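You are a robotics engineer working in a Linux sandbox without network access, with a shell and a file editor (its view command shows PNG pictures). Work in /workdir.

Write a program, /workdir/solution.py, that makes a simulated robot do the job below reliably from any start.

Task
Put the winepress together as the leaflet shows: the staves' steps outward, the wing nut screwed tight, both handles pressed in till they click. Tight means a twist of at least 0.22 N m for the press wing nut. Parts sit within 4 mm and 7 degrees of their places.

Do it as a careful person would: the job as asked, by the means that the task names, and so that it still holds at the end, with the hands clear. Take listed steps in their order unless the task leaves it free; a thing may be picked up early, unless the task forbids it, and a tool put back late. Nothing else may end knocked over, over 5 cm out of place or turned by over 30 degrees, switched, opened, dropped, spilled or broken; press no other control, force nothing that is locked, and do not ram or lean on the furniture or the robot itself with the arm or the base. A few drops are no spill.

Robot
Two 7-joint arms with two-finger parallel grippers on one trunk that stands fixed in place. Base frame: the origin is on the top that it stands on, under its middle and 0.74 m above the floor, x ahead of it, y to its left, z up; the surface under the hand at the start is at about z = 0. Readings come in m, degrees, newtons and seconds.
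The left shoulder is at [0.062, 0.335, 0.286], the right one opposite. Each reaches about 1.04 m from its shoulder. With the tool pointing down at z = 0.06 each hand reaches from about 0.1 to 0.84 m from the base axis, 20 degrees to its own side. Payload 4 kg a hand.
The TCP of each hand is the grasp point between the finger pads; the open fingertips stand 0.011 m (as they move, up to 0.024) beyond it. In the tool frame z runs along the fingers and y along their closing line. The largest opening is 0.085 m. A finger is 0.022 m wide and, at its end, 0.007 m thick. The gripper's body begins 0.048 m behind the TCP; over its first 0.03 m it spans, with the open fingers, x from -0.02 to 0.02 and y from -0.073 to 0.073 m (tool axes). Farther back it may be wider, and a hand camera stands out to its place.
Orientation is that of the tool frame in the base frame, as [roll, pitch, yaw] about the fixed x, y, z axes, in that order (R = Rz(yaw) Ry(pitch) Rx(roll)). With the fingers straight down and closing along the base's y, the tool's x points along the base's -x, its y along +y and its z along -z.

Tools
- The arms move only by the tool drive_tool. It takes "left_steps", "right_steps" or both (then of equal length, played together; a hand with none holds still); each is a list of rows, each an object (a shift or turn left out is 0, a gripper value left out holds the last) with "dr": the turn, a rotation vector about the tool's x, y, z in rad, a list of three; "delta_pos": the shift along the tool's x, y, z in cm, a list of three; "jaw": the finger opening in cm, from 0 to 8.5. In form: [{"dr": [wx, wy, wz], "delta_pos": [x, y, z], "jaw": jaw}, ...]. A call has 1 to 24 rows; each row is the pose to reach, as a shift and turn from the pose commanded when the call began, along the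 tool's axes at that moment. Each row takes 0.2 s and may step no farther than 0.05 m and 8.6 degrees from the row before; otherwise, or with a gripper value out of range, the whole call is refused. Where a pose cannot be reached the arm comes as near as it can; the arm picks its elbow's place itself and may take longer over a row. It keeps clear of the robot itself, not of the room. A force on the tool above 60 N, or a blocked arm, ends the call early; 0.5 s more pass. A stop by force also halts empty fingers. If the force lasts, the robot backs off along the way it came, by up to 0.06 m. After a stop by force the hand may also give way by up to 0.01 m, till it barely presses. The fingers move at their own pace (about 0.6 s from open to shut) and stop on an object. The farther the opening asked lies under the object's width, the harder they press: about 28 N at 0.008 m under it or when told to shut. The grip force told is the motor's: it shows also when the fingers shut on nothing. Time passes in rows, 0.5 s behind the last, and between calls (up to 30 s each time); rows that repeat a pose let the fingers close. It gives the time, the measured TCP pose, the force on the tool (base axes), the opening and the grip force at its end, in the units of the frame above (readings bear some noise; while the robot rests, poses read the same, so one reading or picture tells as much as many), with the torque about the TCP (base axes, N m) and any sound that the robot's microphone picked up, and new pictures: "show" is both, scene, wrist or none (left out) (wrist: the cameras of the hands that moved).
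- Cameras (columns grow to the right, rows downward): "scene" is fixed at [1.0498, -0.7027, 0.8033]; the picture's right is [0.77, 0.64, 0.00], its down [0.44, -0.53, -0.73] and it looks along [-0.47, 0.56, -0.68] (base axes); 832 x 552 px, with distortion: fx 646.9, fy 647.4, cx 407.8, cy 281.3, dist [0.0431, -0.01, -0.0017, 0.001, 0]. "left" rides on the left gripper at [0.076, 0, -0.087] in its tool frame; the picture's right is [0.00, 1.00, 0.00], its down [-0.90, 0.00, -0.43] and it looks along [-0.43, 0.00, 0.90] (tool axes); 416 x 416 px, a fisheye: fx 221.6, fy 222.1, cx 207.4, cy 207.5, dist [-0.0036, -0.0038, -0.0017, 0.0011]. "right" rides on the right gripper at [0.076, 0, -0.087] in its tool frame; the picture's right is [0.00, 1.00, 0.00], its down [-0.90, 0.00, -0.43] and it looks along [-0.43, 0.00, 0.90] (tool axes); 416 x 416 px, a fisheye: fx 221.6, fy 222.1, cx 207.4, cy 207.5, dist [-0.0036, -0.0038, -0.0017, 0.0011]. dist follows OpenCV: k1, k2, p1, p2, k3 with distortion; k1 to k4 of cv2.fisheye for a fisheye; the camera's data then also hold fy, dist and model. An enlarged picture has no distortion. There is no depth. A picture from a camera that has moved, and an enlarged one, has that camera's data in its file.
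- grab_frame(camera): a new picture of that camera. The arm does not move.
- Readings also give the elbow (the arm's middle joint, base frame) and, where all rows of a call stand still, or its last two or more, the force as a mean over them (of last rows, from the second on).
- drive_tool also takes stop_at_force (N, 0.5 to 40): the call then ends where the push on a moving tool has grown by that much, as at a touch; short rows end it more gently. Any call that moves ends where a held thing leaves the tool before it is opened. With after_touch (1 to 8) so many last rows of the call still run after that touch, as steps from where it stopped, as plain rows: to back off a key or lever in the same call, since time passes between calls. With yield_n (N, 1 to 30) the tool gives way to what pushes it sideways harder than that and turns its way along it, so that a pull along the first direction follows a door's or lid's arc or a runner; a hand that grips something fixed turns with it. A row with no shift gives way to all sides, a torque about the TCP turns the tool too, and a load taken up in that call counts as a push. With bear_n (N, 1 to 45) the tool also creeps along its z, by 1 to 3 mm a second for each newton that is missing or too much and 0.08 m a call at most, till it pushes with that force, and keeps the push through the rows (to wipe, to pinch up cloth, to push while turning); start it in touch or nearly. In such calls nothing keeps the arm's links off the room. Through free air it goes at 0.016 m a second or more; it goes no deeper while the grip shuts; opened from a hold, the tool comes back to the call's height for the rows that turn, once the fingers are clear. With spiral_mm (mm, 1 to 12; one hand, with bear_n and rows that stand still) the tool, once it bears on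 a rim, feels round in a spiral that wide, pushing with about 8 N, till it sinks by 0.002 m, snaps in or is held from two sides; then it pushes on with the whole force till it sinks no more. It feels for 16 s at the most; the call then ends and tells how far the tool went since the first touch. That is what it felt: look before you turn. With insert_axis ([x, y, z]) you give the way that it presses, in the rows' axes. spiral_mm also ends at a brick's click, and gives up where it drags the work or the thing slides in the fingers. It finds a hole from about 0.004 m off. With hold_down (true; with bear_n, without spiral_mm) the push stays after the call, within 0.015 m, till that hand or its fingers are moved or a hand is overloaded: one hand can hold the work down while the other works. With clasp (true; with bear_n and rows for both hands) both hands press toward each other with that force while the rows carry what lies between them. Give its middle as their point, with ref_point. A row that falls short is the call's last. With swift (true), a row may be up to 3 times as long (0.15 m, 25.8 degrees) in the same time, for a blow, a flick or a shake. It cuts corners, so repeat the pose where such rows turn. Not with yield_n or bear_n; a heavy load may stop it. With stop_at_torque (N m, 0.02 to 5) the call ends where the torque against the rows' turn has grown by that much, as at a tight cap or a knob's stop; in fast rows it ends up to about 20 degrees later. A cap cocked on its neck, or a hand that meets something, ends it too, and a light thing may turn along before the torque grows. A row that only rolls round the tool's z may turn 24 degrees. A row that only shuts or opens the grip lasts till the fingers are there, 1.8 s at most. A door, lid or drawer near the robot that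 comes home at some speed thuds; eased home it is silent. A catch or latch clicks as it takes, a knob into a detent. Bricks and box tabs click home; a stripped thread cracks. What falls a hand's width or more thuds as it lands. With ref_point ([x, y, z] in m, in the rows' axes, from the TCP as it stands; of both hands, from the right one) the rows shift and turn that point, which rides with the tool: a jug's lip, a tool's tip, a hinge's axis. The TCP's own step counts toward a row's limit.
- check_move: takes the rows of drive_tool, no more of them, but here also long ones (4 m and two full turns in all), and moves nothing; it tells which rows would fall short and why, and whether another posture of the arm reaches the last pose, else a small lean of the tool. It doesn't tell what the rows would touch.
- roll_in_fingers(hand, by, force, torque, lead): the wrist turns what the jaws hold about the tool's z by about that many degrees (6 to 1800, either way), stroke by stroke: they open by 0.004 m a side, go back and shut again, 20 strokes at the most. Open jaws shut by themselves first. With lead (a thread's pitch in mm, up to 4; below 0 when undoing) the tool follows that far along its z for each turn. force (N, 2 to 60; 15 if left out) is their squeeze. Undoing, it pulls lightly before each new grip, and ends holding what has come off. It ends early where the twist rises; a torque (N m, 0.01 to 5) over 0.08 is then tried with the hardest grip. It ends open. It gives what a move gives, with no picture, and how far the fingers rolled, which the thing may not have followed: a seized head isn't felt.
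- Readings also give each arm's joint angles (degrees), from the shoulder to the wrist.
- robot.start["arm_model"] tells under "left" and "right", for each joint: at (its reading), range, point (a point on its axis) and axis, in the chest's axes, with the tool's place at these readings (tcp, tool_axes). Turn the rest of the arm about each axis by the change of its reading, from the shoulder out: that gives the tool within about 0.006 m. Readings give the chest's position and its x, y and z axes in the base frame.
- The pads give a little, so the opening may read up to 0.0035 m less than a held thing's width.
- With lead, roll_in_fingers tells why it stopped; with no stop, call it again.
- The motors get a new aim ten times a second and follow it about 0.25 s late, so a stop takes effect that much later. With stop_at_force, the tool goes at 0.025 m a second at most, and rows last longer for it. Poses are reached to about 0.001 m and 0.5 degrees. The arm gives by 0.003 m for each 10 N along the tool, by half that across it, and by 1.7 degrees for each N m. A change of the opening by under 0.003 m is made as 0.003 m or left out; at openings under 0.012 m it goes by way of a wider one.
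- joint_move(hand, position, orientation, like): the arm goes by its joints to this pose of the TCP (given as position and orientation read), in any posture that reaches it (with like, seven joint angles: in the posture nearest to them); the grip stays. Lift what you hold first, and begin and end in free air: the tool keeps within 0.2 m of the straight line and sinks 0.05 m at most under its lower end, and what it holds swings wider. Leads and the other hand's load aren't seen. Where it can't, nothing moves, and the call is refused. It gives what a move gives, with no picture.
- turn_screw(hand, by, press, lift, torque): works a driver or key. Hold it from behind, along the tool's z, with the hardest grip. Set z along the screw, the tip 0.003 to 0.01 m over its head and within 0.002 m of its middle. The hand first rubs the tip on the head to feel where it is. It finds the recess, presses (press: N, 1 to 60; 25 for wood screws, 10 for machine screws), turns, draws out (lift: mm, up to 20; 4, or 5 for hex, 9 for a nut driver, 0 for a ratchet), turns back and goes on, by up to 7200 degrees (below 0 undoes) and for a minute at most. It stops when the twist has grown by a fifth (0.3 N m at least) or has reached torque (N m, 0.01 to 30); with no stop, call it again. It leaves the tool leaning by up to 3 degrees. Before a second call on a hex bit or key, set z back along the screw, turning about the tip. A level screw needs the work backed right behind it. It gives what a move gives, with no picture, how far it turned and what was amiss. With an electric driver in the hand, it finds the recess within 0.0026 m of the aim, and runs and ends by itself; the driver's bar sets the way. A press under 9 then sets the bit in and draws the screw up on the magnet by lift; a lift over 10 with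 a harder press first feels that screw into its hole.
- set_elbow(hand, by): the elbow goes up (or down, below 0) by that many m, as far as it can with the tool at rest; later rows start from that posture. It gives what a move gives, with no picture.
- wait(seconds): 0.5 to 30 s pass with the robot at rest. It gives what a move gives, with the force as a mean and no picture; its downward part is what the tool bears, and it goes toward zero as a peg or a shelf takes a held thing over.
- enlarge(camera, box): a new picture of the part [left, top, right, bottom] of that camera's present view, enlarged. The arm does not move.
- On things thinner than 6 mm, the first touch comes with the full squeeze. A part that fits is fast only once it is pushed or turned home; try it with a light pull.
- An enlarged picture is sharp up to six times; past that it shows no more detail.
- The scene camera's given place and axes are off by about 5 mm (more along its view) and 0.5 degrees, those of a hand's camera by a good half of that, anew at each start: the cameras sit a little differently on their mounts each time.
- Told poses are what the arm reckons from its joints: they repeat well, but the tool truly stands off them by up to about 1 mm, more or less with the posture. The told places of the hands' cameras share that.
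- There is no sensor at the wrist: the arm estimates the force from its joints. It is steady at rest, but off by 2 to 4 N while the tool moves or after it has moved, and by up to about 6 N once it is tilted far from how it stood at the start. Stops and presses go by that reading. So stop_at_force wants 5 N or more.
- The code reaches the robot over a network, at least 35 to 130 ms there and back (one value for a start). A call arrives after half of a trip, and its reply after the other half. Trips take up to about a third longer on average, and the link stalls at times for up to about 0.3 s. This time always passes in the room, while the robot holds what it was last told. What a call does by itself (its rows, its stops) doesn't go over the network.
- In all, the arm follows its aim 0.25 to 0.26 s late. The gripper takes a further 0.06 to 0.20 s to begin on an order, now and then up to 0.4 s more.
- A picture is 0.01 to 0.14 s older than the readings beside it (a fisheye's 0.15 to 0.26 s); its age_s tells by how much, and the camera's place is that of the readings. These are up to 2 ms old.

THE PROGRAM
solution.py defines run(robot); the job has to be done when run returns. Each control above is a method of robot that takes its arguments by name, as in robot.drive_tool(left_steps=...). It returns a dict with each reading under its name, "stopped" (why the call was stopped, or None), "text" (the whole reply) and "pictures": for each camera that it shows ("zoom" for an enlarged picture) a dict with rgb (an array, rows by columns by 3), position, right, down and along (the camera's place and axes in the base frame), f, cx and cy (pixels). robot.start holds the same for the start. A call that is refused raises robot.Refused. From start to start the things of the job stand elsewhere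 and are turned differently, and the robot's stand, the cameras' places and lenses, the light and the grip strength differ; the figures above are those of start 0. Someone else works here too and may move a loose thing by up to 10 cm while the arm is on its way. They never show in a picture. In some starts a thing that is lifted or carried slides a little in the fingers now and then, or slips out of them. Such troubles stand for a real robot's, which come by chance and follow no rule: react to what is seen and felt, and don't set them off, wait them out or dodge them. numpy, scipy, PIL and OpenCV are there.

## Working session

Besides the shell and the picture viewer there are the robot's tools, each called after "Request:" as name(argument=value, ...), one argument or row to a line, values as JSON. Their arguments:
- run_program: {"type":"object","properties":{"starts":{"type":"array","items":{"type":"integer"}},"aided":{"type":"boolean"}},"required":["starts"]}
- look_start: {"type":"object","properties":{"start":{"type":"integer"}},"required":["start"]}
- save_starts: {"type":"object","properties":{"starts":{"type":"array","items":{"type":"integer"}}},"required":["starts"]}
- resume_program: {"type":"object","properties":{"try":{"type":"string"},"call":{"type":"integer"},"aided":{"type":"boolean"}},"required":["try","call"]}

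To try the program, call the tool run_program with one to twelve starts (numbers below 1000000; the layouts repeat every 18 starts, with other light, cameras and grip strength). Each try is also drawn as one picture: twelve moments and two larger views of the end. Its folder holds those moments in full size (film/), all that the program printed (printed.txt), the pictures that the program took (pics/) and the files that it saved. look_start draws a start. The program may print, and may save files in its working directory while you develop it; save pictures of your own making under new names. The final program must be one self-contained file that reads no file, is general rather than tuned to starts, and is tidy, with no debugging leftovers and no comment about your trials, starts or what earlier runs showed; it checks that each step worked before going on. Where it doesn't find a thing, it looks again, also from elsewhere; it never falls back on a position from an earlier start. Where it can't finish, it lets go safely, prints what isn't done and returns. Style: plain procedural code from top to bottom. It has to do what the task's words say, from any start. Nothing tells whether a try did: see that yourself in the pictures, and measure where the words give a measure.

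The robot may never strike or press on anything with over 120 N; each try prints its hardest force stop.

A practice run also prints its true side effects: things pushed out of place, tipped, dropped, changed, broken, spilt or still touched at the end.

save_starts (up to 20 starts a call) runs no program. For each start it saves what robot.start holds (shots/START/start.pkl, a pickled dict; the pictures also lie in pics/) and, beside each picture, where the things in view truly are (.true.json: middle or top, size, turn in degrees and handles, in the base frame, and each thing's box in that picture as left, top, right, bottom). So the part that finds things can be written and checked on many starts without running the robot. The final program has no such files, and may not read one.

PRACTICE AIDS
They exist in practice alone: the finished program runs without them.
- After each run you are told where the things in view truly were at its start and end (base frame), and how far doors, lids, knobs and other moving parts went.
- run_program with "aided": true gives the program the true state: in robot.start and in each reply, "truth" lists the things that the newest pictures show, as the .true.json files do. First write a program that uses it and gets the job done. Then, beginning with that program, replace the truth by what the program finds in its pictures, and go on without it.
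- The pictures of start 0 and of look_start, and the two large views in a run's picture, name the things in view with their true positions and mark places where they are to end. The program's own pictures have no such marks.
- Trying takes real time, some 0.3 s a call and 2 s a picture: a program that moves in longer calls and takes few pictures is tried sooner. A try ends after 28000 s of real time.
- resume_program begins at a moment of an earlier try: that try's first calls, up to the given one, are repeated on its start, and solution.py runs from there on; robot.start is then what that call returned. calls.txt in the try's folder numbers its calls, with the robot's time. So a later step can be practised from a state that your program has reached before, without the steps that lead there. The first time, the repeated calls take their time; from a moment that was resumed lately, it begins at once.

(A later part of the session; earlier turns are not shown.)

```bash
cd /workdir/dev; cat g_plan.py; cat x_dev.py y_log.py z_drop.py
```

```text
# ---------------------------------------------------------------- planning grips and ways

# Where a part can be pinched: the point between the pads, the heading of the closing line in degrees,
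# the width there, how far the fingertips reach beyond the point (mm), and a cost for poorer pinches.
PINCHES = dict(stave=[((-3.1, 0, 86), 0, 10.75, 6, 0), ((-3.1, 0, 86), 90, 24, 10, 1.4),
                      ((-1.65, 0, 62), 0, 13.7, 8, 2), ((-1.65, 0, 62), 90, 24, 8, 2),
                      ((0, 0, 16), 0, 17, 8, 2.5), ((0, 0, 16), 90, 24, 8, 2.5)],
               wide=[((79, 0, 7), 90, 13.4, 5.5, 0)], narrow=[((76.5, 0, 7), 90, 13.8, 5.5, 0)],
               plate=[((0, 0, 41), 0, 30, 5, 0)], block=[((0, 0, 18), 0, 43.5, 6, 0)],
               collar=[((0, 0, 4.5), 0, 38, 3, 0)], nut=[((0, 0, 10), 90, 32, 7, 0)],
               handle=[((0, 0, 38), 90, 21.5, 9, 0), ((0, 0, 47), 90, 20, 9, 0.5), ((0, 0, 28), 90, 20, 9, 0.5),
                       ((0, 0, 10), 90, 17.8, 7, 1)])
SYMMETRY = dict(stave=360, wide=180, narrow=180, plate=30, block=90, collar=30, nut=180, handle=30)
# A thin part slips away unless the fingertips come right down beside it.
SHALLOW_COST = dict(collar=12)
MOST_LEAN = 58 * DEG


def lean_of(pose):
    return angle_between(pose[:3, 2], -Z)


def upward(pose):
    """The way nearest to straight up that runs along the pads."""
    return unit(Z - pose[2, 1] * pose[:3, 1])


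def erect(body):
    return tilt_of(body['pose']) < 30 * DEG


def obstacles(hand, *spared):
    """The solids that this hand has to keep clear of, apart from the table and the mats."""
    solids = placed(hand_boxes(opening(other(hand))), aside(other(hand)))
    for body in all_but(ARM[hand]['held'], *spared):
        solids += raised_solids(body)
    return solids


def grasps(body):
    """The ways to take a part as it lies: the tool's pose, the part's width there, and a cost."""
    kind, pose = body['kind'], body['pose']
    if kind == 'handle' and not erect(body):
        side = unit(np.cross(Z, pose[:3, 2]))
        pose = frame(pose[:3, 3], np.column_stack([np.cross(side, pose[:3, 2]), side, pose[:3, 2]]))
    slants = np.arange(-24, 25, 12) if erect(body) else np.arange(-120, 121, 7.5)
    flips = spins(360, 180 if SYMMETRY[kind] > 90 or not erect(body) else 360)
    for point, closing, width, beyond, cost in PINCHES[kind]:
        corners = skin(hand_boxes(width * MM) + hand_boxes((width + 12) * MM)[:4], 1.0)
        for spin in spins(360, SYMMETRY[kind]):
            pinch = pose @ spin @ upright(np.multiply(point, MM), (closing - 90) * DEG)
            for slant in slants * DEG:
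                depth = (beyond - 11 * abs(np.sin(slant)) * erect(body)) * MM - fingertip(width * MM)
                start = pinch @ frame(rotation=turn(Y * slant) @ DOWN) @ frame(Z * depth)
                for flip in flips if lean_of(start) < MOST_LEAN else ():
                    least = max(0, 1.3 * MM - headroom(carry(start @ flip, corners), 2 * MM))
                    for rise in np.arange(least, 9 * MM, 9 * MM if erect(body) else 4 * MM):
                        shallow = rise / 0.012
                        if erect(body):
                            shallow = (shallow + abs(slant)) * SHALLOW_COST.get(kind, 1)
                        yield shifted(start, Z * rise) @ flip, width * MM, cost + shallow


def awkward(hand, pose):
    """The cost of a pose for the arm: its strain, the tool's lean and the last joint's turn."""
    load = strain(hand, pose)
    if load > 0.9 or lean_of(pose) > MOST_LEAN:
        return np.inf
    yaw = wrap(yaw_and_lean(hand, pose)[0] - bearing(hand, pose))
    return 1.5 * load ** 2 + 1.1 * lean_of(pose) + 0.05 * yaw ** 2


def arm_room(hand, pose, solids):
    """How far the arm's two long links stay from the solids with the tool at a pose."""
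    shoulder, wrist = ARM[hand]['shoulder'], wrist_of(pose)
    slope = posture(hand, pose)[0][1] * DEG
    elbow = shoulder + UPPER_ARM * (np.sin(slope) * level(bearing(hand, pose)) + np.cos(slope) * Z)
    return gap(np.vstack([np.linspace(elbow, end, 16) for end in (shoulder, wrist)]), solids, 0.1) - 0.06


def crowding(hand, pose, width, solids):
    """The cost of the hand's nearness to things at a pose, and the opening to use there."""
    closed = gap(carry(pose, hand_points(width)), solids, min(6 * MM, arm_room(hand, pose, solids)))
    choices = []
    for spare, cost in ((12 * MM, 0), (6 * MM, 0.2)):
        cloud = carry(pose, hand_points(width + spare))
        room = gap(cloud + 0.02 * upward(pose), solids, gap(cloud, solids, closed))
        cost += np.interp(room / MM, (-7, -3, -0.7, 0, 2.5, 6), (20, 9, 5, 0.8, 0.3, 0), left=np.inf)
        choices.append((cost, width + spare))
    return min(choices)


def release_pose(goal, grip):
    """Where the tool lets go: at the goal, or as much higher as the spindle keeps the palm."""
    pose = goal @ inverse(grip)
    if distance(pose[:2, 3], the_stand()['pose'][:2, 3]) < 25 * MM:
        return shifted(pose, Z * max(0, SPINDLE_TOP - 44 * MM - pose[2, 3]))
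    return pose


def ways_to(hand, grip, goals, entry):
    """The goals that a hand can serve with this grip, each with the cost for the arm."""
    for goal in goals:
        end = goal @ inverse(grip)
        if lean_of(end) < MOST_LEAN:
            yield awkward(hand, shifted(end, Z * entry)) + 0.5 * lean_of(end), goal


def best_plan(bodies, goals, entry):
    """The easiest way to take one of the bodies to one of the goals, entering from so high above; or None."""
    options = []
    for body in bodies:
        for start, width, cost in grasps(body):
            grip = inverse(start) @ body['pose']
            repeats = [distance(start[:3, 3], p[:3, 3]) < 0.015 and start[:3, 2] @ p[:3, 2] > 0.95 for p in BOTCHED]
            cost += 3 * sum(repeats)
            for hand in HANDS:
                first = cost + awkward(hand, start) + (0.4 + 5 * abs(start[1, 3])) * (hand != hand_for(start[:3, 3]))
                if first < np.inf:
                    now = ARM[hand]['aim']
                    first += 0.1 * angle_between(now[:3, 0], start[:3, 0]) + 0.5 * distance(now[:3, 3], start[:3, 3])
                    take = dict(hand=hand, body=body, start=start, width=width, grip=grip)
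                    options += [(first + last, take, goal) for last, goal in ways_to(hand, grip, goals, entry)]
    best, least, around = None, np.inf, {}
    for cost, take, goal in sorted(options, key=lambda option: option[0])[:4000]:
        if cost >= least:
            break
        key = take['hand'], id(take['body'])
        if key not in around:
            around[key] = obstacles(take['hand'], take['body'])
        if 'jaw' not in take:
            take['crowding'], take['jaw'] = crowding(take['hand'], take['start'], take['width'], around[key])
            if gap(carry(take['grip'], take['body']['model']['points']), hand_boxes(take['width'])[10:]) < 0:
                take['crowding'] = np.inf
        if cost + take['crowding'] < least:
            end = release_pose(goal, take['grip'])
            cost += take['crowding'] + crowding(take['hand'], end, take['width'], around[key])[0]
            if cost < least:
                best, least = dict(take, goal=goal, cost=cost), cost
    return best


def best_goal(hand, goals, entry):
    """The easiest goal for the part that a hand holds, and the opening that lets it go there; or None."""
    grip, solids = ARM[hand]['grip'], obstacles(hand)
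    best, least = None, np.inf
    for cost, goal in sorted(ways_to(hand, grip, goals, entry), key=lambda way: way[0]):
        if cost < least:
            tight, jaw = crowding(hand, release_pose(goal, grip), ARM[hand]['width'], solids)
            if cost + tight < least:
                best, least = (goal, jaw), cost + tight
    return best


def free_spots(body, rest):
    """On each mat, the two poses like rest that leave most room round a part."""
    solids = [solid for rival in all_but(body) for solid in raised_solids(rival)]
    points = carry(rest, body['model']['points'][::2])
    points = np.vstack([points[::3], points * (1, 1, 0) + 5 * MM * Z])
    found = []
    for mat in known('mat', 'rack'):
        x, y = mat['model']['solids'][0]['reach'][:2] - np.abs(points[:, :2]).max(0) - 0.02
        spots = carry(mat['pose'], [(s, t, MAT_TOP) for s in np.linspace(-x, x, 11) for t in np.linspace(-y, y, 11)])
        room = np.array([gap(spot + points, solids, 0.05) for spot in spots])
        for _ in range(2):
            best = np.argmax(room - 0.1 * np.linalg.norm(spots - middle_of(body), axis=1) - (room < 4 * MM))
            found += [shifted(rest, spots[best])] * int(room[best] >= 4 * MM)
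            room[np.linalg.norm(spots - spots[best], axis=1) < 0.06] = -1
    return found


def layovers(body):
    """Lists of poses in which a part may be set down to take it anew: standing, and lying most nearly as it is."""
    kind = body['kind']
    rests = [frame()] * (kind != 'handle')
    lying = [(84, 0)] if kind == 'handle' else [rest[:2] for rest in FALLEN.get(kind, []) if not erect(body)]
    if lying:
        rests.append(max((resting(kind, *rest) for rest in lying), key=lambda rest: rest[2, :3] @ body['pose'][2, :3]))
    return [[pose for spin in spins(360, 40) for pose in free_spots(body, spin @ rest)] for rest in rests]


def lookout(hand, body, yaw):
    """A tool pose from which the hand's camera sees the whole of a part, in front of the fingers."""
    points = points_of(body) - middle_of(body)
    place = middle_of(body) + (points @ level(yaw)).min() * level(yaw) + (points[:, 2].max() + 0.06) * Z
    pose, solids = eased(hand, pointing(place, yaw)), obstacles(hand)
    while pose[2, 3] < 0.35 and not is_clear(hand, pose, hand_points(0.04), solids):
        pose = raised(hand, pose, pose[2, 3] + 0.015)
    return pose


def raised(hand, pose, height):
    return eased(hand, shifted(pose, Z * (height - pose[2, 3])))


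def column(hand, pose, height):
    """Poses straight above or below a pose, as far as a height."""
    count = int(np.ceil(abs(height - pose[2, 3]) / 0.04))
    return [raised(hand, pose, z) for z in np.linspace(pose[2, 3], height, count + 1)[1:]]


def make_room(hand, goal):
    """Sends the other hand home or, if this hand is or will be near there, farther aside."""
    rival = other(hand)
    way = [ARM[hand]['aim']] + between(hand, ARM[hand]['aim'], goal)
    places = np.vstack([carry(pose, [(0, 0, 0), (0.04, 0, -0.1), (0, 0, -0.31)]) for pose in way])
    near = (places[:, 1] * np.sign(ARM[rival]['shoulder'][1])).max() > 0.16
    berth = aside(rival) if near else home(rival)
    if distance(tool(rival)[:3, 3], berth[:3, 3]) > 0.02:
        cross(rival, berth)
        plumb(rival, berth)


def is_clear(hand, pose, points, solids):
    cloud = carry(pose, points)
    return cloud[:, 2].min() > 0.02 and gap(cloud, solids, 0.013) > 0.012 and arm_room(hand, pose, solids) > 0


def cross(hand, goal, jaw=None):
    """Crosses over to the goal's place, high enough to clear everything; a held part is kept low while it can be."""
    arm, solids = ARM[hand], obstacles(hand)
    points, height, foresight = hand_points(max(opening(hand), jaw or 0)), arm['aim'][2, 3], 0.1
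    if arm['held']:
        points = np.vstack([points, carry(arm['grip'], arm['held']['model']['points'][::2])])
    else:
        height, foresight = max(height, goal[2, 3]), np.inf
    way = [arm['aim']] + between(hand, arm['aim'], goal, 0.02)
    while len(way) > 1:
        free = sum(distance(pose[:2, 3], way[0][:2, 3]) < foresight for pose in way)
        while height < 0.45 and not all(is_clear(hand, raised(hand, p, height), points, solids) for p in way[:free]):
            height += 0.015
        while free < len(way) and is_clear(hand, raised(hand, way[free], height), points, solids):
            free += 1
        go(hand, *column(hand, arm['aim'], height))
        go(hand, raised(hand, way[free - 1], height), jaw=jaw)
        way = way[free - 1:]


def plumb(hand, goal):
    """Goes straight up or down to a pose."""
    go(hand, *column(hand, goal, ARM[hand]['aim'][2, 3])[-2::-1], goal)


def travel(hand, goal, jaw=None):
    make_room(hand, goal)
    cross(hand, goal, jaw)
    plumb(hand, goal)


def go_home(hand):
    if distance(tool(hand)[:3, 3], home(hand)[:3, 3]) > 0.005:
        travel(hand, home(hand))


def withdraw():
    for hand in sorted(HANDS, key=lambda h: tool(h)[2, 3]):
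        ARM[hand]['aim'] = tool(hand)
        go_home(hand)


import pickle,time
np.set_printoptions(precision=2,suppress=True,linewidth=170)
SHOT=[0]
def draw(v,bodies,others=(),k=1.5):
    im=cv2.resize(np.clip(v['image'],0,255).astype('u1')[...,::-1],None,fx=k,fy=k,interpolation=cv2.INTER_CUBIC)
    for b in bodies:
        e=seen_edges(v,b,list(bodies)+list(others))
        if len(e)<4: continue
        uv=project(v,carry(b['pose'],e[:,:3])); _,_,miss,clear,sc=match_edges(v,b['pose'],e,1.2*MM)
        for p,m,c,s in zip(uv,miss,clear,sc):
            cv2.circle(im,tuple(np.round((p+.5)*k-.5).astype(int)),1,(0,255,255) if c>.25 and abs(m)<max(.8*MM,1/s) else (255,0,255),-1)
    return im
def show(tag,views,bodies,others=()):
    for v in views:
        SHOT[0]+=1; cv2.imwrite(f'd{SHOT[0]:03d}_{tag}.jpg',draw(v,bodies,others))
def P(T): return f'{T[:3,3]*1000} {turn_vector(T)/DEG}'
def save(name): pickle.dump((MOUNT,ARM,WORLD,LENS),open('/workdir/dev/'+name+'.pkl','wb'))
def load(robot,name):
    m,a,w,l=pickle.load(open('/workdir/dev/'+name+'.pkl','rb')); LINK['robot']=robot; READ.update(robot.start)
    MOUNT.update(m); ARM.update(a); WORLD[:]=w; LENS.update(l)
def add(kind,pose,**kw):
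    b=dict(make_body(MODEL[kind],pose,FLAT),kind=kind,**kw); WORLD.append(b); return b
def get(kind,k=0): return [b for b in WORLD if b['kind']==kind][k]
import builtins
def print(*a,**k):
    with open('log.txt','a') as f: builtins.print(*a,**k,file=f)
def rep(tag,h,r=None):
    d=tool(h)[:3,3]-ARM[h]['aim'][:3,3]
    print(tag,'t',READ['clock'],tool(h)[:3,3]*1000,'F',force(h),'T',READ[h+'_torque'],'o',opening(h),READ[h+'_grasp_force'],'|',' '.join(l for l in READ['text'].splitlines() if not l.startswith(('left','right','chest','clock','truth')))[:300])


import sys, traceback, copy
T0=time.time()
def _tag(): return f"[{READ.get('clock',0):.0f}s #{CALLS[0]} {time.time()-T0:.0f}r]"
CALLS=[0]; LASTFIT={}
def _wrap(name,after=None,before=None):
    f=globals()[name]
    def g(*a,**k):
        s=before(*a,**k) if before else None
        try: r=f(*a,**k)
        except Trouble as t:
            if after and name in('sight','study','watch','seen_seated','see_nut'): _shots(name+'_bad')
            raise
        if after: after(r,s,*a,**k)
        return r
    globals()[name]=g
def _act(r,s,control,**k):
    CALLS[0]+=1
    if control in('enlarge','grab_frame'): return
    x=' '.join(l for l in r['text'].splitlines() if not l.startswith(('left','right','chest','clock','truth')))
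    if x.strip():
        h='left' if 'left_steps' in k or k.get('hand')=='left' else 'right'
        x=x.replace('the commanded pose is now the measured one','').replace('by the amount asked','')
        print('     ',_tag(),sys._getframe(3).f_code.co_name,h[0],tool(h)[:3,3]*1000,'F',force(h),'Tz',twist(h),'o',opening(h),x[:200])
_wrap('act',_act)
def _fit(r,s,views,bodies,reaches,others=(),**k): LASTFIT.update(views=views,bodies=bodies,others=others)
_wrap('fit',_fit)
def _shots(tag,bodies=None):
    if LASTFIT: show(f"{len(FITTED)}_{tag}",LASTFIT['views'],bodies or LASTFIT['bodies'],[o for o in LASTFIT['others'] if not bodies or not any(o is b for b in bodies)])
def _sup(): return ' '.join(f"{b['kind']}={b['support']:.2f}/{b['shown']}" for b in LASTFIT['bodies'])
def _d(a,b): return f"{(b[:3,3]-a[:3,3])*1000} {turn_vector(b@inverse(a))/DEG}"
def _b(hand,body,*a): return body['pose'].copy(),the_stand()['pose'].copy()
def _sight(r,s,hand,body): print('  sight',_tag(),r,_d(s[0],body['pose']),'z',round(body['pose'][2,3]*1000,1),'tilt',round(tilt_of(body['pose'])/DEG),f"{merit(LASTFIT['views'],body):.2f}"); _shots('sight',[body])
_wrap('sight',_sight,_b)
def _study(r,s,body): print('  study',_tag(),middle_of(body)*1000,'up',body['pose'][2,:3],'low',round(points_of(body)[:,2].min()*1000,1),f"{merit(LASTFIT['views'],body):.2f}"); _shots('study',[body])
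_wrap('study',_study)
def _watch(r,s,hand,cams,target=None):
    b=ARM[hand]['held']; R=tool(hand)[:3,:3].T
    print('  watch',_tag(),R@(b['pose'][:3,3]-s[0][:3,3])*1000,R@turn_vector(b['pose']@inverse(s[0]))/DEG,'st',(the_stand()['pose']-s[1])[:2,3]*1000,round(wrap(yaw_of(the_stand()['pose'])-yaw_of(s[1]))/DEG,1),_sup()); _shots('watch')
_wrap('watch',_watch,lambda hand,*a:_b(hand,ARM[hand]['held']))
def _seat(r,s,body,*a): print('  seat',_tag(),r,P(inverse(the_stand()['pose']@body['seat'])@body['pose']),'st',(the_stand()['pose']-s[1])[:2,3]*1000,_sup()); _shots('seat')
_wrap('seen_seated',_seat,lambda body,*a:_b(0,body))
def _nut(r,s,hand,nut): print('  nut',_tag(),(nut['pose'][:3,3]-the_stand()['pose'][:3,3])*1000,'slip',round(wrap(yaw_of(nut['pose'])-yaw_of(s[0]),np.pi)/DEG,1),'stand',the_stand()['pose'][:2,3]*1000,round(yaw_of(the_stand()['pose'])/DEG,1),_sup())
_wrap('see_nut',_nut,_b)
_wrap('tighten',lambda r,s,hand,a:print('  tighten',r,twist(hand)))
def _take(plan):
    h=plan['hand']; e=plan['goal']@inverse(plan['grip'])
    print('  take',_tag(),h,plan['start'][:3,3]*1000,f"cost {plan['cost']:.1f} crowd {plan['crowding']:.1f} lean {lean_of(plan['start'])/DEG:.0f},{lean_of(e)/DEG:.0f} w {plan['width']*1000:.0f} jaw {plan['jaw']*1000:.0f}",'RELAY'*('layovers' in plan))
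_wrap('take',lambda r,s,p:r or print('  PUT BACK'),_take)
_wrap('push_in',lambda r,s,hand,end,sl:print('  push',_tag(),r,(tool(hand)-end)[:3,3]*1000,'F',force(hand),'o',opening(hand),'q',np.round(READ[hand+'_joint angles']).astype(int)))
_wrap('press_handle',lambda r,s,b:print('  pressed',_tag(),HEARD))
def _world(r,s,*a):
    if len(FITTED)+len(EMPTIED)>0: print('world',_tag(),' '.join(f"{b['kind']}({middle_of(b)[0]*1000:.0f},{middle_of(b)[1]*1000:.0f},{middle_of(b)[2]*1000:.0f};{yaw_of(b['pose'])/DEG:.0f},{tilt_of(b['pose'])/DEG:.0f}|{b.get('merit',0):.2f})" for b in known(ORDER[len(FITTED)]) if 'merit' in b),missing()); return
    print('world',_tag(),' '.join(f"{b['kind']}({b['pose'][0,3]*1000:.0f},{b['pose'][1,3]*1000:.0f},{b['pose'][2,3]*1000:.0f};{yaw_of(b['pose'])/DEG:.0f},{tilt_of(b['pose'])/DEG:.0f}|{b.get('merit',b.get('support',0)):.2f})" for b in WORLD if b['kind']!='stave' or 'merit' in b),missing())
for n in('survey','search_tiles'): _wrap(n,_world)
def _look(v,s,camera,*a):
    if sys._getframe(2).f_code.co_name=='calibrate': return
    f=sys._getframe(2); f=f.f_back if f.f_code.co_name=='<listcomp>' else f
    if f.f_code.co_name=='calibrate': return
    W=[{k:x for k,x in b.items() if k not in('views','model')} for b in WORLD]
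    A={h:dict(ARM[h],held=None if not ARM[h]['held'] else [b is ARM[h]['held'] for b in WORLD].index(True)) for h in HANDS}
    R={k:x for k,x in READ.items() if k not in('pictures','truth')}; R['TINT']=TINT; R['LOST']=LOST
    pickle.dump((dict(v,image=cv2.imencode('.jpg',np.clip(v['image']+.5,0,255).astype('u1'),[1,98,cv2.IMWRITE_JPEG_SAMPLING_FACTOR,cv2.IMWRITE_JPEG_SAMPLING_FACTOR_444])[1]),W,A,R,MOUNT,FITTED),open(f'v{CALLS[0]:04d}_{len(FITTED)}_{f.f_code.co_name}_{camera}.pkl','wb'))
_wrap('look',_look)
def _go(r,s,hand,*g,**k):
    if ARM[hand]['held'] and g and sys._getframe(2).f_code.co_name=='cross': LEGS.append(f"{distance(s[:2,3],tool(hand)[:2,3])*1000:.0f}@{points_of(ARM[hand]['held'])[:,2].min()*1000:.0f}")
LEGS=[]
_wrap('go',_go,lambda hand,*g,**k:tool(hand))
_wrap('cross',lambda r,s,*a:LEGS and print('  legs',*[l for l in LEGS if int(l.split('@')[0])>3]),lambda *a:LEGS.clear())
def _state():
    strip=lambda b:{k:v for k,v in b.items() if k!='views'}
    W=[strip(b) for b in WORLD]; A={h:dict(ARM[h],held=None if not ARM[h]['held'] else W[[b is ARM[h]['held'] for b in WORLD].index(True)]) for h in HANDS}
    pickle.dump((MOUNT,A,W,{c:dict(v,image=np.zeros(v['image'].shape[:2],'u1')) for c,v in LENS.items()},FITTED,(MISTAKEN,EMPTIED,TINT,UNTOUCHED),CALLS[0]),open(f'state{len(FITTED)}.pkl','wb'))
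def _build(kind): print(f'== {len(FITTED)} {kind}',_tag()); _state()
_wrap('build',None,_build)
_run=run
def run(robot):
    try:
        if RESUME:
            m,a,w,l,f,mi,c=pickle.load(open(RESUME,'rb')); LINK['robot']=robot; READ.update(robot.start)
            MOUNT.update(m); ARM.update(a); WORLD[:]=w; LENS.update(l); FITTED[:]=f; MISTAKEN[:]=mi[0]; EMPTIED.update(mi[1]); TINT.update(mi[2]); UNTOUCHED.update(mi[3]); CALLS[0]=c
            g=globals(); real=g['build']; skip=[len(f)]
            def b2(kind):
                if skip[0]: skip[0]-=1
                else: real(kind)
            for n in('connect','calibrate','survey','swing_to','rise'): g[n]=lambda *a:None
            g['build']=b2
        _run(robot)
        print('END',_tag(),len(FITTED),'stand',P(the_stand()['pose']))
        for k,p in FITTED: print('   ',k,f'r {np.hypot(*p[:2,3])*1000:.1f} z {p[2,3]*1000:.1f} tilt {tilt_of(p)/DEG:.1f} yaw {yaw_of(p)/DEG:.1f}',end=';')
        v=[look(c,extent(the_stand()),.01) for c in CAMERAS]
        cv2.imwrite('final.jpg',np.hstack([cv2.resize(np.clip(x['image'],0,255).astype('u1')[...,::-1],(416,416)) for x in v]))
    except Exception: print(traceback.format_exc())
RESUME=None


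RNG=np.random.RandomState(); LEFT=[None]
DROPPED={k:1 for k in list(RNG.permutation(10)[:9])+[RNG.choice([10,11]),RNG.choice([13,14]),RNG.choice([12,15,19]),RNG.choice([17,18,19,19])]}
_go0=go
def go(hand,*goals,jaw=None,step=0.04):
    arm=ARM[hand]; k=len(FITTED)
    if arm['held'] and goals and sys._getframe(1).f_code.co_name in('cross','take') and k not in DROPPED:
        if LEFT[0] is None: LEFT[0]=RNG.uniform(0.015,0.2)
        poses,start=[],arm['aim']
        for g in goals: poses+=between(hand,start,g,step); start=g
        prev=arm['aim']
        for i,p in enumerate(poses[:21]):
            LEFT[0]-=distance(p[:3,3],prev[:3,3]); prev=p
            if LEFT[0]<0:
                LEFT[0]=None; DROPPED[k]=1; part=poses[:i+3]; rows=rows_to(hand,part); rows[i]['jaw']=min(8.5,100*arm['width']+.6)
                lost=arm['held']; act('drive_tool',**{hand+'_steps':rows}); arm['aim']=tool(hand); arm['held']=None
                forget(lost); LOST[lost['kind']]=middle_of(lost); print('DROP',k,lost['kind'],_tag(),middle_of(lost)*1000,'low',round(points_of(lost)[:,2].min()*1000),'r',round(distance(middle_of(lost)[:2],the_stand()['pose'][:2,3])*1000))
                SNAP.append(k)
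                raise Trouble('dropped on purpose')
    return _go0(hand,*goals,jaw=jaw,step=step)
SNAP=[]
_fp0=find_press
def find_press():
    _fp0()
    if SNAP:
        m=LOST[ORDER[len(FITTED)]]*(1,1,0); v=tile_views(m)
        cv2.imwrite(f'drop{SNAP.pop():02d}.jpg',np.hstack([cv2.resize(np.clip(x['image'],0,255).astype('u1')[...,::-1],(416,416)) for x in v]))
_add0=add_part
def add_part(kind):
    if time.time()-T0>LIMIT: raise Lost('test time is up')
    return _add0(kind)
_st0=search_tiles
def search_tiles(*a):
    if time.time()-T0>LIMIT: raise Lost('test time is up')
    return _st0(*a)
LIMIT=8400
_build0=build
def build(kind):
    LEFT[0]=None
    _build0(kind)
```

```bash
cd /workdir/dev; cat h_task.py
```

```text
# ---------------------------------------------------------------- taking and setting down

LIFT = 32 * MM


def lower(hand, goal):
    """Feels its way to a pose, slowly at both ends; tells whether it got there without a touch."""
    poses = between(hand, ARM[hand]['aim'], goal, 2.5 * MM)
    if len(poses) > 10:
        poses = poses[:6] + poses[6:-3:4] + poses[-3:]
    return not drive(hand, poses, stop_at_force=8)['stopped']


def way_out(body):
    """The level shift that brings a part on the table out from under the stand's rim."""
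    points = points_of(body) - the_stand()['pose'][:3, 3]
    nearest = min(points * (1, 1, 0) + X * (points[:, 2:] > 0.025), key=np.linalg.norm)
    return unit(nearest) * max(0, 0.095 - np.linalg.norm(nearest))


def take(plan):
    """Grips a part and lifts it; tells whether it sits well, and has put it back if it does not."""
    hand, body, start = plan['hand'], plan['body'], plan['start']
    arm, lay, name = ARM[hand], body['pose'], NAME[body['kind']]
    travel(hand, shifted(start, 0.025 * upward(start)), plan['jaw'])
    if not lower(hand, start):
        start = shifted(start, upward(start) * (tool(hand) - start)[2, 3])
        if distance(tool(hand)[:3, 3], plan['start'][:3, 3]) > 3 * MM:
            BOTCHED.append(plan['start'])
            raise Trouble(f'the fingers met something on their way to the {name}')
    set_jaw(hand, 0)
    if abs(opening(hand) - plan['width']) > 4 * MM:
        BOTCHED.append(plan['start'])
        set_jaw(hand, max(plan['jaw'], opening(hand) + 8 * MM))
        raise Trouble(f'the fingers missed the {name}')
    arm.update(held=body, grip=inverse(start) @ lay, width=opening(hand))
    EMPTIED.add(body.pop('holder', None))
    out = way_out(body)
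    if out.any():
        start, lay = shifted(start, out), shifted(lay, out)
        lower(hand, shifted(start, MM * Z))
    go(hand, shifted(arm['aim'], LIFT * Z), step=0.01)
    pinched = carry(inverse(arm['grip']), 0.018 * Z)
    if not watch(hand, (hand, 'scene')):
        MISTAKEN.append((body['kind'], middle_of(body) - LIFT * Z))
        lower(hand, start)
        let_go(hand, plan['jaw'])
        raise Trouble(f'the fingers hold something other than the {name}')
    sunk = (carry(tool(hand), 0.018 * Z) - carry(body['pose'], pinched))[2]
    if sunk > 5 * MM:
        lower(hand, shifted(start, (sunk - MM) * Z))
        if tool(hand)[2, 3] - start[2, 3] - sunk < 3 * MM:
            let_go(hand, plan['jaw'])
            body['pose'] = lay
            return False
        go(hand, shifted(start, (LIFT + sunk) * Z), step=0.01)
    return True


def let_go(hand, jaw):
    ARM[hand]['held'] = None
    set_jaw(hand, jaw)
    go(hand, eased(hand, shifted(ARM[hand]['aim'], 0.04 * upward(ARM[hand]['aim']))))


def play_in_fingers(hand, slack):
    """The spread of a held part's pose: it can slide along the pads and swivel between them."""
    axes = tool(hand)[:3, :3]
    lever = ARM[hand]['held']['pose'][:3, 3] - carry(tool(hand), 0.018 * Z)
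    spread = np.diag([1.5 * MM * slack, 0.7 * MM, MM * slack, 0.5 * DEG, 3 * DEG * slack, 0.7 * DEG])
    effect = np.block([[axes, np.cross(axes.T, lever).T], [np.zeros((3, 3)), axes]]) @ spread
    return effect @ effect.T


def slid_poses(hand, views):
    """The likeliest poses that a held part may have come to by sliding and swivelling in the fingers."""
    body, pads = ARM[hand]['held'], tool(hand) @ frame(0.018 * Z)
    twins, found = [body['pose']], []
    if body['kind'] == 'stave' and any(view['camera'] == hand for view in views):
        twins.append(body['pose'] @ upright((-6.2 * MM, 0, 0), np.pi))
    for twin in twins:
        poses = [turned_about(pads[:3, 3], pads[:3, 1] * angle * DEG, twin) for angle in range(-30, 31, 3)]
        found += likeliest(views, body, poses, lattice(15 * MM * pads[:3, 0], 15 * MM * pads[:3, 2]))
    return found


def watch(hand, cameras, target=None):
    """Sees how a held part sits in the fingers and, given a point on the press, where the press stands.

    Tells whether the part could be made out.
    """
    body = ARM[hand]['held']
    around = [] if target is None else [target + 0.045 * way for way in (X, -X, Y, -Y, -Z)]
    views = [look(camera, np.vstack([extent(body)] + around), 15 * MM) for camera in cameras]
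    part = refit(views, body, [body['pose']], play_in_fingers(hand, 1), FINE)
    if part['support'] < 0.85:
        moved = refit(views, body, slid_poses(hand, views), play_in_fingers(hand, 2), FINE)
        if moved['support'] > part['support'] + 0.05 and evidence(moved) > evidence(part):
            part = moved
    if target is not None:
        fit_with_press(views, body, part)
    if part['support'] > 0.55:
        body['pose'] = part['pose']
        ARM[hand]['grip'] = inverse(tool(hand)) @ part['pose']
        TINT.setdefault(body['kind'], tint(views, body))
    return part['support'] > 0.55


def fit_with_press(views, body, part):
    """Fits part, a copy of the body, together with the press, and notes where the press stands."""
    stand = the_stand()
    press = dict(stand, freedom=FLAT * (0.4, 0.4, 30, 1, 1, 0.15))
    fit(views, [part, press], FINE, all_but(body, stand), nudged=True)
    if press['support'] < 0.5:
        raise Trouble('the press is not where it was')
    move_press(upright(press['pose'][:3, 3] * (1, 1, 0), yaw_of(press['pose'])))
    part['pose'] = shifted(part['pose'], -Z * press['pose'][2, 3])


def has_turned(planned, pose):
    return np.linalg.norm(turn_vector(inverse(planned) @ pose)) > 30 * DEG


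def set_down(hand, goals):
    """Puts a held part down on a mat, at the easiest of the goals; tells whether it could."""
    arm = ARM[hand]
    for _ in range(3):
        choice = best_goal(hand, goals, 0.01)
        if not choice:
            break
        planned = choice[0] @ inverse(arm['grip'])
        travel(hand, shifted(planned, 0.03 * Z))
        watch(hand, (hand, 'scene'))
        end = choice[0] @ inverse(arm['grip'])
        if not has_turned(planned, end):
            go(hand, shifted(end, 0.012 * Z))
            lower(hand, shifted(end, -1.5 * MM * Z))
            let_go(hand, choice[1])
            return True
    return False


def put_aside(hand):
    body = ARM[hand]['held']
    if not any(set_down(hand, goals) for goals in layovers(body)):
        raise Trouble(f'there is no room to put the {NAME[body["kind"]]} down')


# ---------------------------------------------------------------- building the press

ORDER = ['stave'] * 10 + ['wide', 'narrow', 'plate', 'block', 'block', 'collar', 'nut', 'handle', 'handle']
# Heights over the table: where a part comes to rest when it is put on, and where it first meets the press.
SEAT = dict(wide=76 * MM, narrow=114 * MM, plate=54.5 * MM, block=99.5 * MM, collar=149.5 * MM, nut=169.8 * MM)
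NUT_SEAT = 158.4 * MM
MOUTH = dict(stave=SOCKET_TOP, wide=STAVE_TOP, narrow=STAVE_TOP, handle=NUT_SEAT + 15.8 * MM)
NUT_PITCH = 1.75 * MM
TIGHT = 0.55


def seats(kind):
    """The poses that the next part of a kind may take, and how far above them it enters the press."""
    stand = the_stand()['pose']
    if kind == 'stave':
        places = [spin @ frame((SOCKET_RADIUS, 0, SOCKET_FLOOR)) for spin in spins(360, 36)]
    elif kind == 'handle':
        places = [fitted('nut')[0] @ frame((x * MM, 0, 5.9 * MM)) for x in (-46, 46)]
    else:
        places = [frame(Z * (SEAT[kind] + 25 * MM * len(fitted(kind))))]
    places = [stand @ p for p in places if all(distance(p[:3, 3], q[:3, 3]) > 0.015 for q in fitted(kind))]
    if kind == 'stave':
        shoulder = ARM[hand_for(np.mean([middle_of(b) for b in known('stave')], 0))]['shoulder']
        places = [max(places, key=lambda place: distance(place[:3, 3], shoulder))]
    goals = [upright(p[:3, 3], yaw_of(p)) @ spin for p in places for spin in spins(360, SYMMETRY[kind])]
    return goals, MOUTH.get(kind, SPINDLE_TOP) - goals[0][2, 3]


def cost_from(body, pose, goals, entry):
    """What it would cost to take a body to one of the goals if it lay at this pose."""
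    now, body['pose'] = body['pose'], pose
    plan = best_plan([body], goals, entry)
    body['pose'] = now
    return plan['cost'] if plan else np.inf


def choose(bodies):
    """A plan for one of the bodies: straight to its seat or, if that is too awkward, to a layover; or None."""
    seat_poses, entry = seats(bodies[0]['kind'])
    plan = best_plan(bodies, seat_poses, entry + 7 * MM)
    for body in bodies[:2]:
        goals, height, onward = seat_poses, entry + 7 * MM, 0
        for poses in layovers(body) if not plan or plan['cost'] > 4 else ():
            costs = np.array([cost_from(body, pose, goals, height) for pose in poses] + [np.inf])
            goals = [pose for pose, cost in zip(poses, costs) if cost < costs.min() + 0.7]
            height, onward = 0.01, onward + costs.min() + 0.7
            relay = best_plan([body], goals, height)
            if relay and (not plan or relay['cost'] + onward < plan['cost']):
                plan = dict(relay, layovers=goals, cost=relay['cost'] + onward)
    return plan


def plan_take(kind):
    """Picks the next part of a kind, a stray one first if it is within easy reach, looks at it and plans its grip."""
    if kind in missing():
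        search(kind)
    studied = [body for body in known(kind) if askew(body)]
    for body in studied:
        study(body)
    strays = [body for body in known(kind) if 'holder' not in body]
    plan = choose(strays) if strays else None
    if len(strays) < len(known(kind)) and (not plan or plan['cost'] > 15):
        plan = choose([body for body in known(kind) if 'holder' in body]) or plan
    if plan and not any(plan['body'] is body for body in studied):
        hand, body = plan['hand'], plan['body']
        travel(hand, lookout(hand, body, yaw_and_lean(hand, plan['start'])[0]), plan['jaw'])
        if not sight(hand, body):
            study(body)
        plan = choose([body])
    if not plan:
        for body in strays:
            MISTAKEN.append((kind, middle_of(body)))
            forget(body)
        raise Trouble(f'no grip was found for the {NAME[kind]}')
    return plan


def fetch(kind):
    """Gets a part into a hand, gripped so that it can go to its seat; gives the hand."""
    for _ in range(6):
        plan = plan_take(kind)
        if not take(plan):
            continue
        if 'layovers' not in plan:
            return plan['hand']
        if not set_down(plan['hand'], plan['layovers']):
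            put_aside(plan['hand'])
    raise Trouble(f'the {NAME[kind]} could not be gripped the right way')


def push_in(hand, end, slack):
    """Lowers the held part to the tool pose end, feeling round if it catches; tells whether it got there."""
    arm = ARM[hand]
    lower(hand, shifted(end, -2 * MM * Z))
    if tool(hand)[2, 3] - end[2, 3] > slack:
        drive(hand, [arm['aim']] * 2, bear_n=8, spiral_mm=4, insert_axis=(-arm['aim'][2, :3]).tolist())
        if tool(hand)[2, 3] - end[2, 3] > 2 * MM:
            lower(hand, shifted(arm['aim'], Z * (end[2, 3] - 2 * MM - arm['aim'][2, 3])))
    return tool(hand)[2, 3] - end[2, 3] < slack


def insert(hand):
    """Puts the held part into its seat and lets it go; from then on it rides with the press."""
    arm, stand = ARM[hand], the_stand()
    kind = arm['held']['kind']
    goals, entry = seats(kind)
    choice = best_goal(hand, goals, entry + 7 * MM)
    if not choice:
        put_aside(hand)
        raise Trouble(f'the {NAME[kind]} sat awry in the fingers')
    seat, jaw = inverse(stand['pose']) @ choice[0], choice[1]

    def above(height):
        pose = shifted(stand['pose'] @ seat @ inverse(arm['grip']), Z * (entry + height))
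        if strain(hand, pose) > 1 or has_turned(planned, pose):
            raise Trouble(f'the {NAME[kind]} has turned in the fingers')
        return pose

    planned, mouth = choice[0] @ inverse(arm['grip']), choice[0][:3, 3] + Z * entry
    make_room(hand, above(7 * MM))
    cross(hand, above(7 * MM))
    watch(hand, ('scene', other(hand)), mouth)
    for attempt in range(3):
        plumb(hand, above(7 * MM))
        if not watch(hand, CAMERAS if attempt or kind in ('wide', 'narrow', 'handle') else (hand, 'scene'), mouth):
            raise Trouble(f'the {NAME[kind]} cannot be made out in the fingers')
        go(hand, above(3.5 * MM))
        if push_in(hand, release_pose(stand['pose'] @ seat, arm['grip']), min(5 * MM, entry / 2)):
            arm['held']['seat'] = seat
            return let_go(hand, jaw)
    raise Trouble(f'the {NAME[kind]} would not go in')


def seen_seated(body, cameras, heights):
    """Whether these cameras show a part in its seat, a stave with its steps outward; heights (mm) are first guesses."""
    stand = the_stand()
    body['pose'] = stand['pose'] @ body['seat']
    views = [look(camera, extent(body), 20 * MM) for camera in cameras]
    flips = spins(360, 180 if body['kind'] == 'stave' else 360)
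    poses = [shifted(body['pose'], Z * height * MM) @ flip for height in heights for flip in flips]
    part = refit(views, body, poses, LOOSE * (0.4, 0.4, 0.7, 0.3, 0.3, 0.2), FINE)
    fit_with_press(views, body, part)
    body['pose'] = part['pose']
    miss = inverse(stand['pose'] @ body['seat']) @ part['pose']
    near = np.linalg.norm(miss[:3, 3]) < (5.5 if body['kind'] == 'handle' else 3.3) * MM
    return near and tilt_of(miss) < 5 * DEG and miss[0, 0] > 0 and part['support'] > 0.55


def check_seat(body):
    """Makes sure by sight that a part sits in its seat; if it does not, it counts as loose again."""
    hand = min(HANDS, key=lambda h: distance(tool(h)[:3, 3], middle_of(body)))
    if not seen_seated(body, (hand, 'scene'), [0]):
        withdraw()
        find_press()
        if not seen_seated(body, CAMERAS, range(0, 41, 4)):
            del body['seat']
            raise Trouble(f'the {NAME[body["kind"]]} is not seated')


def twist(hand):
    return READ[hand + '_torque'][2]


def turn_nut(hand, angle, step, **options):
    """Turns the gripped nut clockwise by rows of step; tells whether the torque stopped it."""
    start = ARM[hand]['aim']
    turns = np.arange(step, angle + DEG / 2, step)
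    poses = [start @ frame(Z * a * NUT_PITCH / (2 * np.pi), turn(Z * a)) for a in turns]
    return bool(drive(hand, poses, **options)['stopped'])


def tighten(hand, angle):
    """Turns the nut slowly, through about the angle at most; tells whether it got tight."""
    end = yaw_and_lean(hand, tool(hand))[0] - angle
    while yaw_and_lean(hand, tool(hand))[0] > end:
        if turn_nut(hand, 20 * DEG, DEG, stop_at_torque=0.35) or twist(hand) > 0.35:
            for _ in range(7):
                drive(hand, [ARM[hand]['aim'] @ frame(rotation=turn(Z * 0.8 * DEG))] * 3)
                if twist(hand) > TIGHT and act('wait', seconds=0.5) and twist(hand) > TIGHT:
                    return True
    return False


def see_nut(hand, nut):
    views = [look(hand, extent(nut)), look('scene', extent(the_stand()))]
    freedom = np.array([MM, MM, MM, 0.01, 0.01, 0.2])
    part = refit(views, nut, [nut['pose']], freedom)
    if part['support'] < 0.8:
        part = refit(views, nut, [nut['pose'] @ spin for spin in spins(180, 12)], freedom)
    fit_with_press(views, nut, part)
    if part['support'] < 0.5:
        raise Trouble('the wing nut is not to be seen')
    nut['pose'] = upright(part['pose'][:3, 3], yaw_of(part['pose']))


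def screw_nut(nut):
    """Runs the nut down by half turns, gripping its hub between the wings, and tightens it."""
    hand = min(HANDS, key=lambda h: strain(h, pointing(nut['pose'][:3, 3] + 0.05 * Z, 0)) + 0.1 * (h != 'left'))
    stopped = False
    for _ in range(26):
        hub = nut['pose'][:3, 3] + 26.5 * MM * Z
        ahead = bearing(hand, pointing(hub, 0))
        wings = 60 * DEG + wrap(yaw_of(nut['pose']) - ahead - 60 * DEG, np.pi)
        start = pointing(hub, ahead + wings)
        travel(hand, shifted(start, 0.012 * Z), 44 * MM)
        if not lower(hand, start):
            raise Trouble('the fingers came down on the wing nut')
        set_jaw(hand, 0)
        if abs(opening(hand) - 32 * MM) > 2.5 * MM:
            set_jaw(hand, opening(hand) + 10 * MM)
            raise Trouble('the fingers missed the hub of the wing nut')
        angle = min(180 * DEG, wings + 90 * DEG)
        if stopped or nut['pose'][2, 3] < NUT_SEAT + 1.5 * MM:
            tight, stopped = tighten(hand, angle - 10 * DEG), False
        else:
            tight, stopped = False, turn_nut(hand, angle, 10 * DEG, stop_at_torque=0.6)
        nut['pose'] = shifted(tool(hand), -26.5 * MM * Z) @ frame(rotation=DOWN) @ upright((0, 0, 0), 24 * DEG * tight)
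        set_jaw(hand, 44 * MM)
        go(hand, shifted(ARM[hand]['aim'], 0.03 * Z))
        see_nut(hand, nut)
        if tight and nut['pose'][2, 3] < NUT_SEAT + 1.5 * MM:
            return
    raise Trouble('the wing nut did not get tight')


def press_handle(handle):
    """Presses a handle home with the shut fingers, harder step by step till it clicks."""
    top = carry(handle['pose'], 51.5 * MM * Z)
    hand = min(HANDS, key=lambda h: distance(ARM[h]['shoulder'], top) + 0.1 * (ARM[h]['aim'][2, 3] > 0.4))
    pose = eased(hand, pointing(top + 0.05 * Z, bearing(hand, pointing(top, 0))))
    pose = frame(top + 5 * MM * Z, pose[:3, :3]) @ frame(-Z * fingertip(0))
    travel(hand, shifted(pose, 0.015 * Z), 0)
    go(hand, pose)
    idle = force(hand)[2]
    for depth in np.arange(3, 60, 2.5) * MM:
        clicked = 'snap' in HEARD
        reply = drive(hand, [shifted(pose, -Z * depth)] * 3)
        if clicked or reply['stopped'] or force(hand)[2] - idle > 50 or tool(hand)[2, 3] < pose[2, 3] - 0.011:
            break
    go(hand, shifted(pose, 0.015 * Z), step=0.015)
    if 'snap' not in HEARD:
        raise Trouble('the handle did not click')


def add_part(kind):
    """Brings the next part to its place on the press and makes it fast."""
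    stand = the_stand()
    holding = [hand for hand in HANDS if ARM[hand]['held']]
    if not any('seat' in body for body in known(kind)):
        hand = holding[0] if holding else fetch(kind)
        HEARD.clear()
        insert(hand)
    body = next(body for body in known(kind) if 'seat' in body)
    if not body.get('checked'):
        check_seat(body)
        body['checked'] = True
    if kind == 'nut':
        screw_nut(body)
    if kind == 'handle' and 'snap' not in HEARD:
        press_handle(body)
    place = inverse(stand['pose']) @ body['pose']
    forget(body)
    FITTED.append((kind, place))
    stand['model'] = joined(stand['model'], body['model'], place)


def build(kind):
    """Adds one part; after a mishap it steps back, looks at the press again and tries anew."""
    MISTAKEN.clear()
    BOTCHED.clear()
    for attempt in range(12):
        try:
            if attempt:
                withdraw()
                find_press()
            for hand in HANDS:
                if ARM[hand]['held'] and attempt % 3 == 2:
                    put_aside(hand)
            if attempt % 4 == 3 and not any(ARM[hand]['held'] or 'seat' in body for hand in HANDS for body in WORLD):
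                withdraw()
                survey()
            return add_part(kind)
        except Trouble as trouble:
            print(f'Trying again: {trouble}.')
    raise Trouble(f'the {NAME[kind]} could not be fitted')


def run(robot):
    connect(robot)
    try:
        rise()
        calibrate()
        survey()
        for kind in ORDER:
            build(kind)
    except (Trouble, Lost, robot.Refused) as trouble:
        left = [NAME[kind] for kind in ORDER[len(FITTED):]]
        print(f'Stopped: {trouble}. Not done: {", ".join(left)}.')
    for hand in HANDS:
        try:
            if ARM[hand]['held']:
                put_aside(hand)
            go_home(hand)
        except (Trouble, robot.Refused) as trouble:
            print(f'The {hand} hand could not be cleared: {trouble}.')
```

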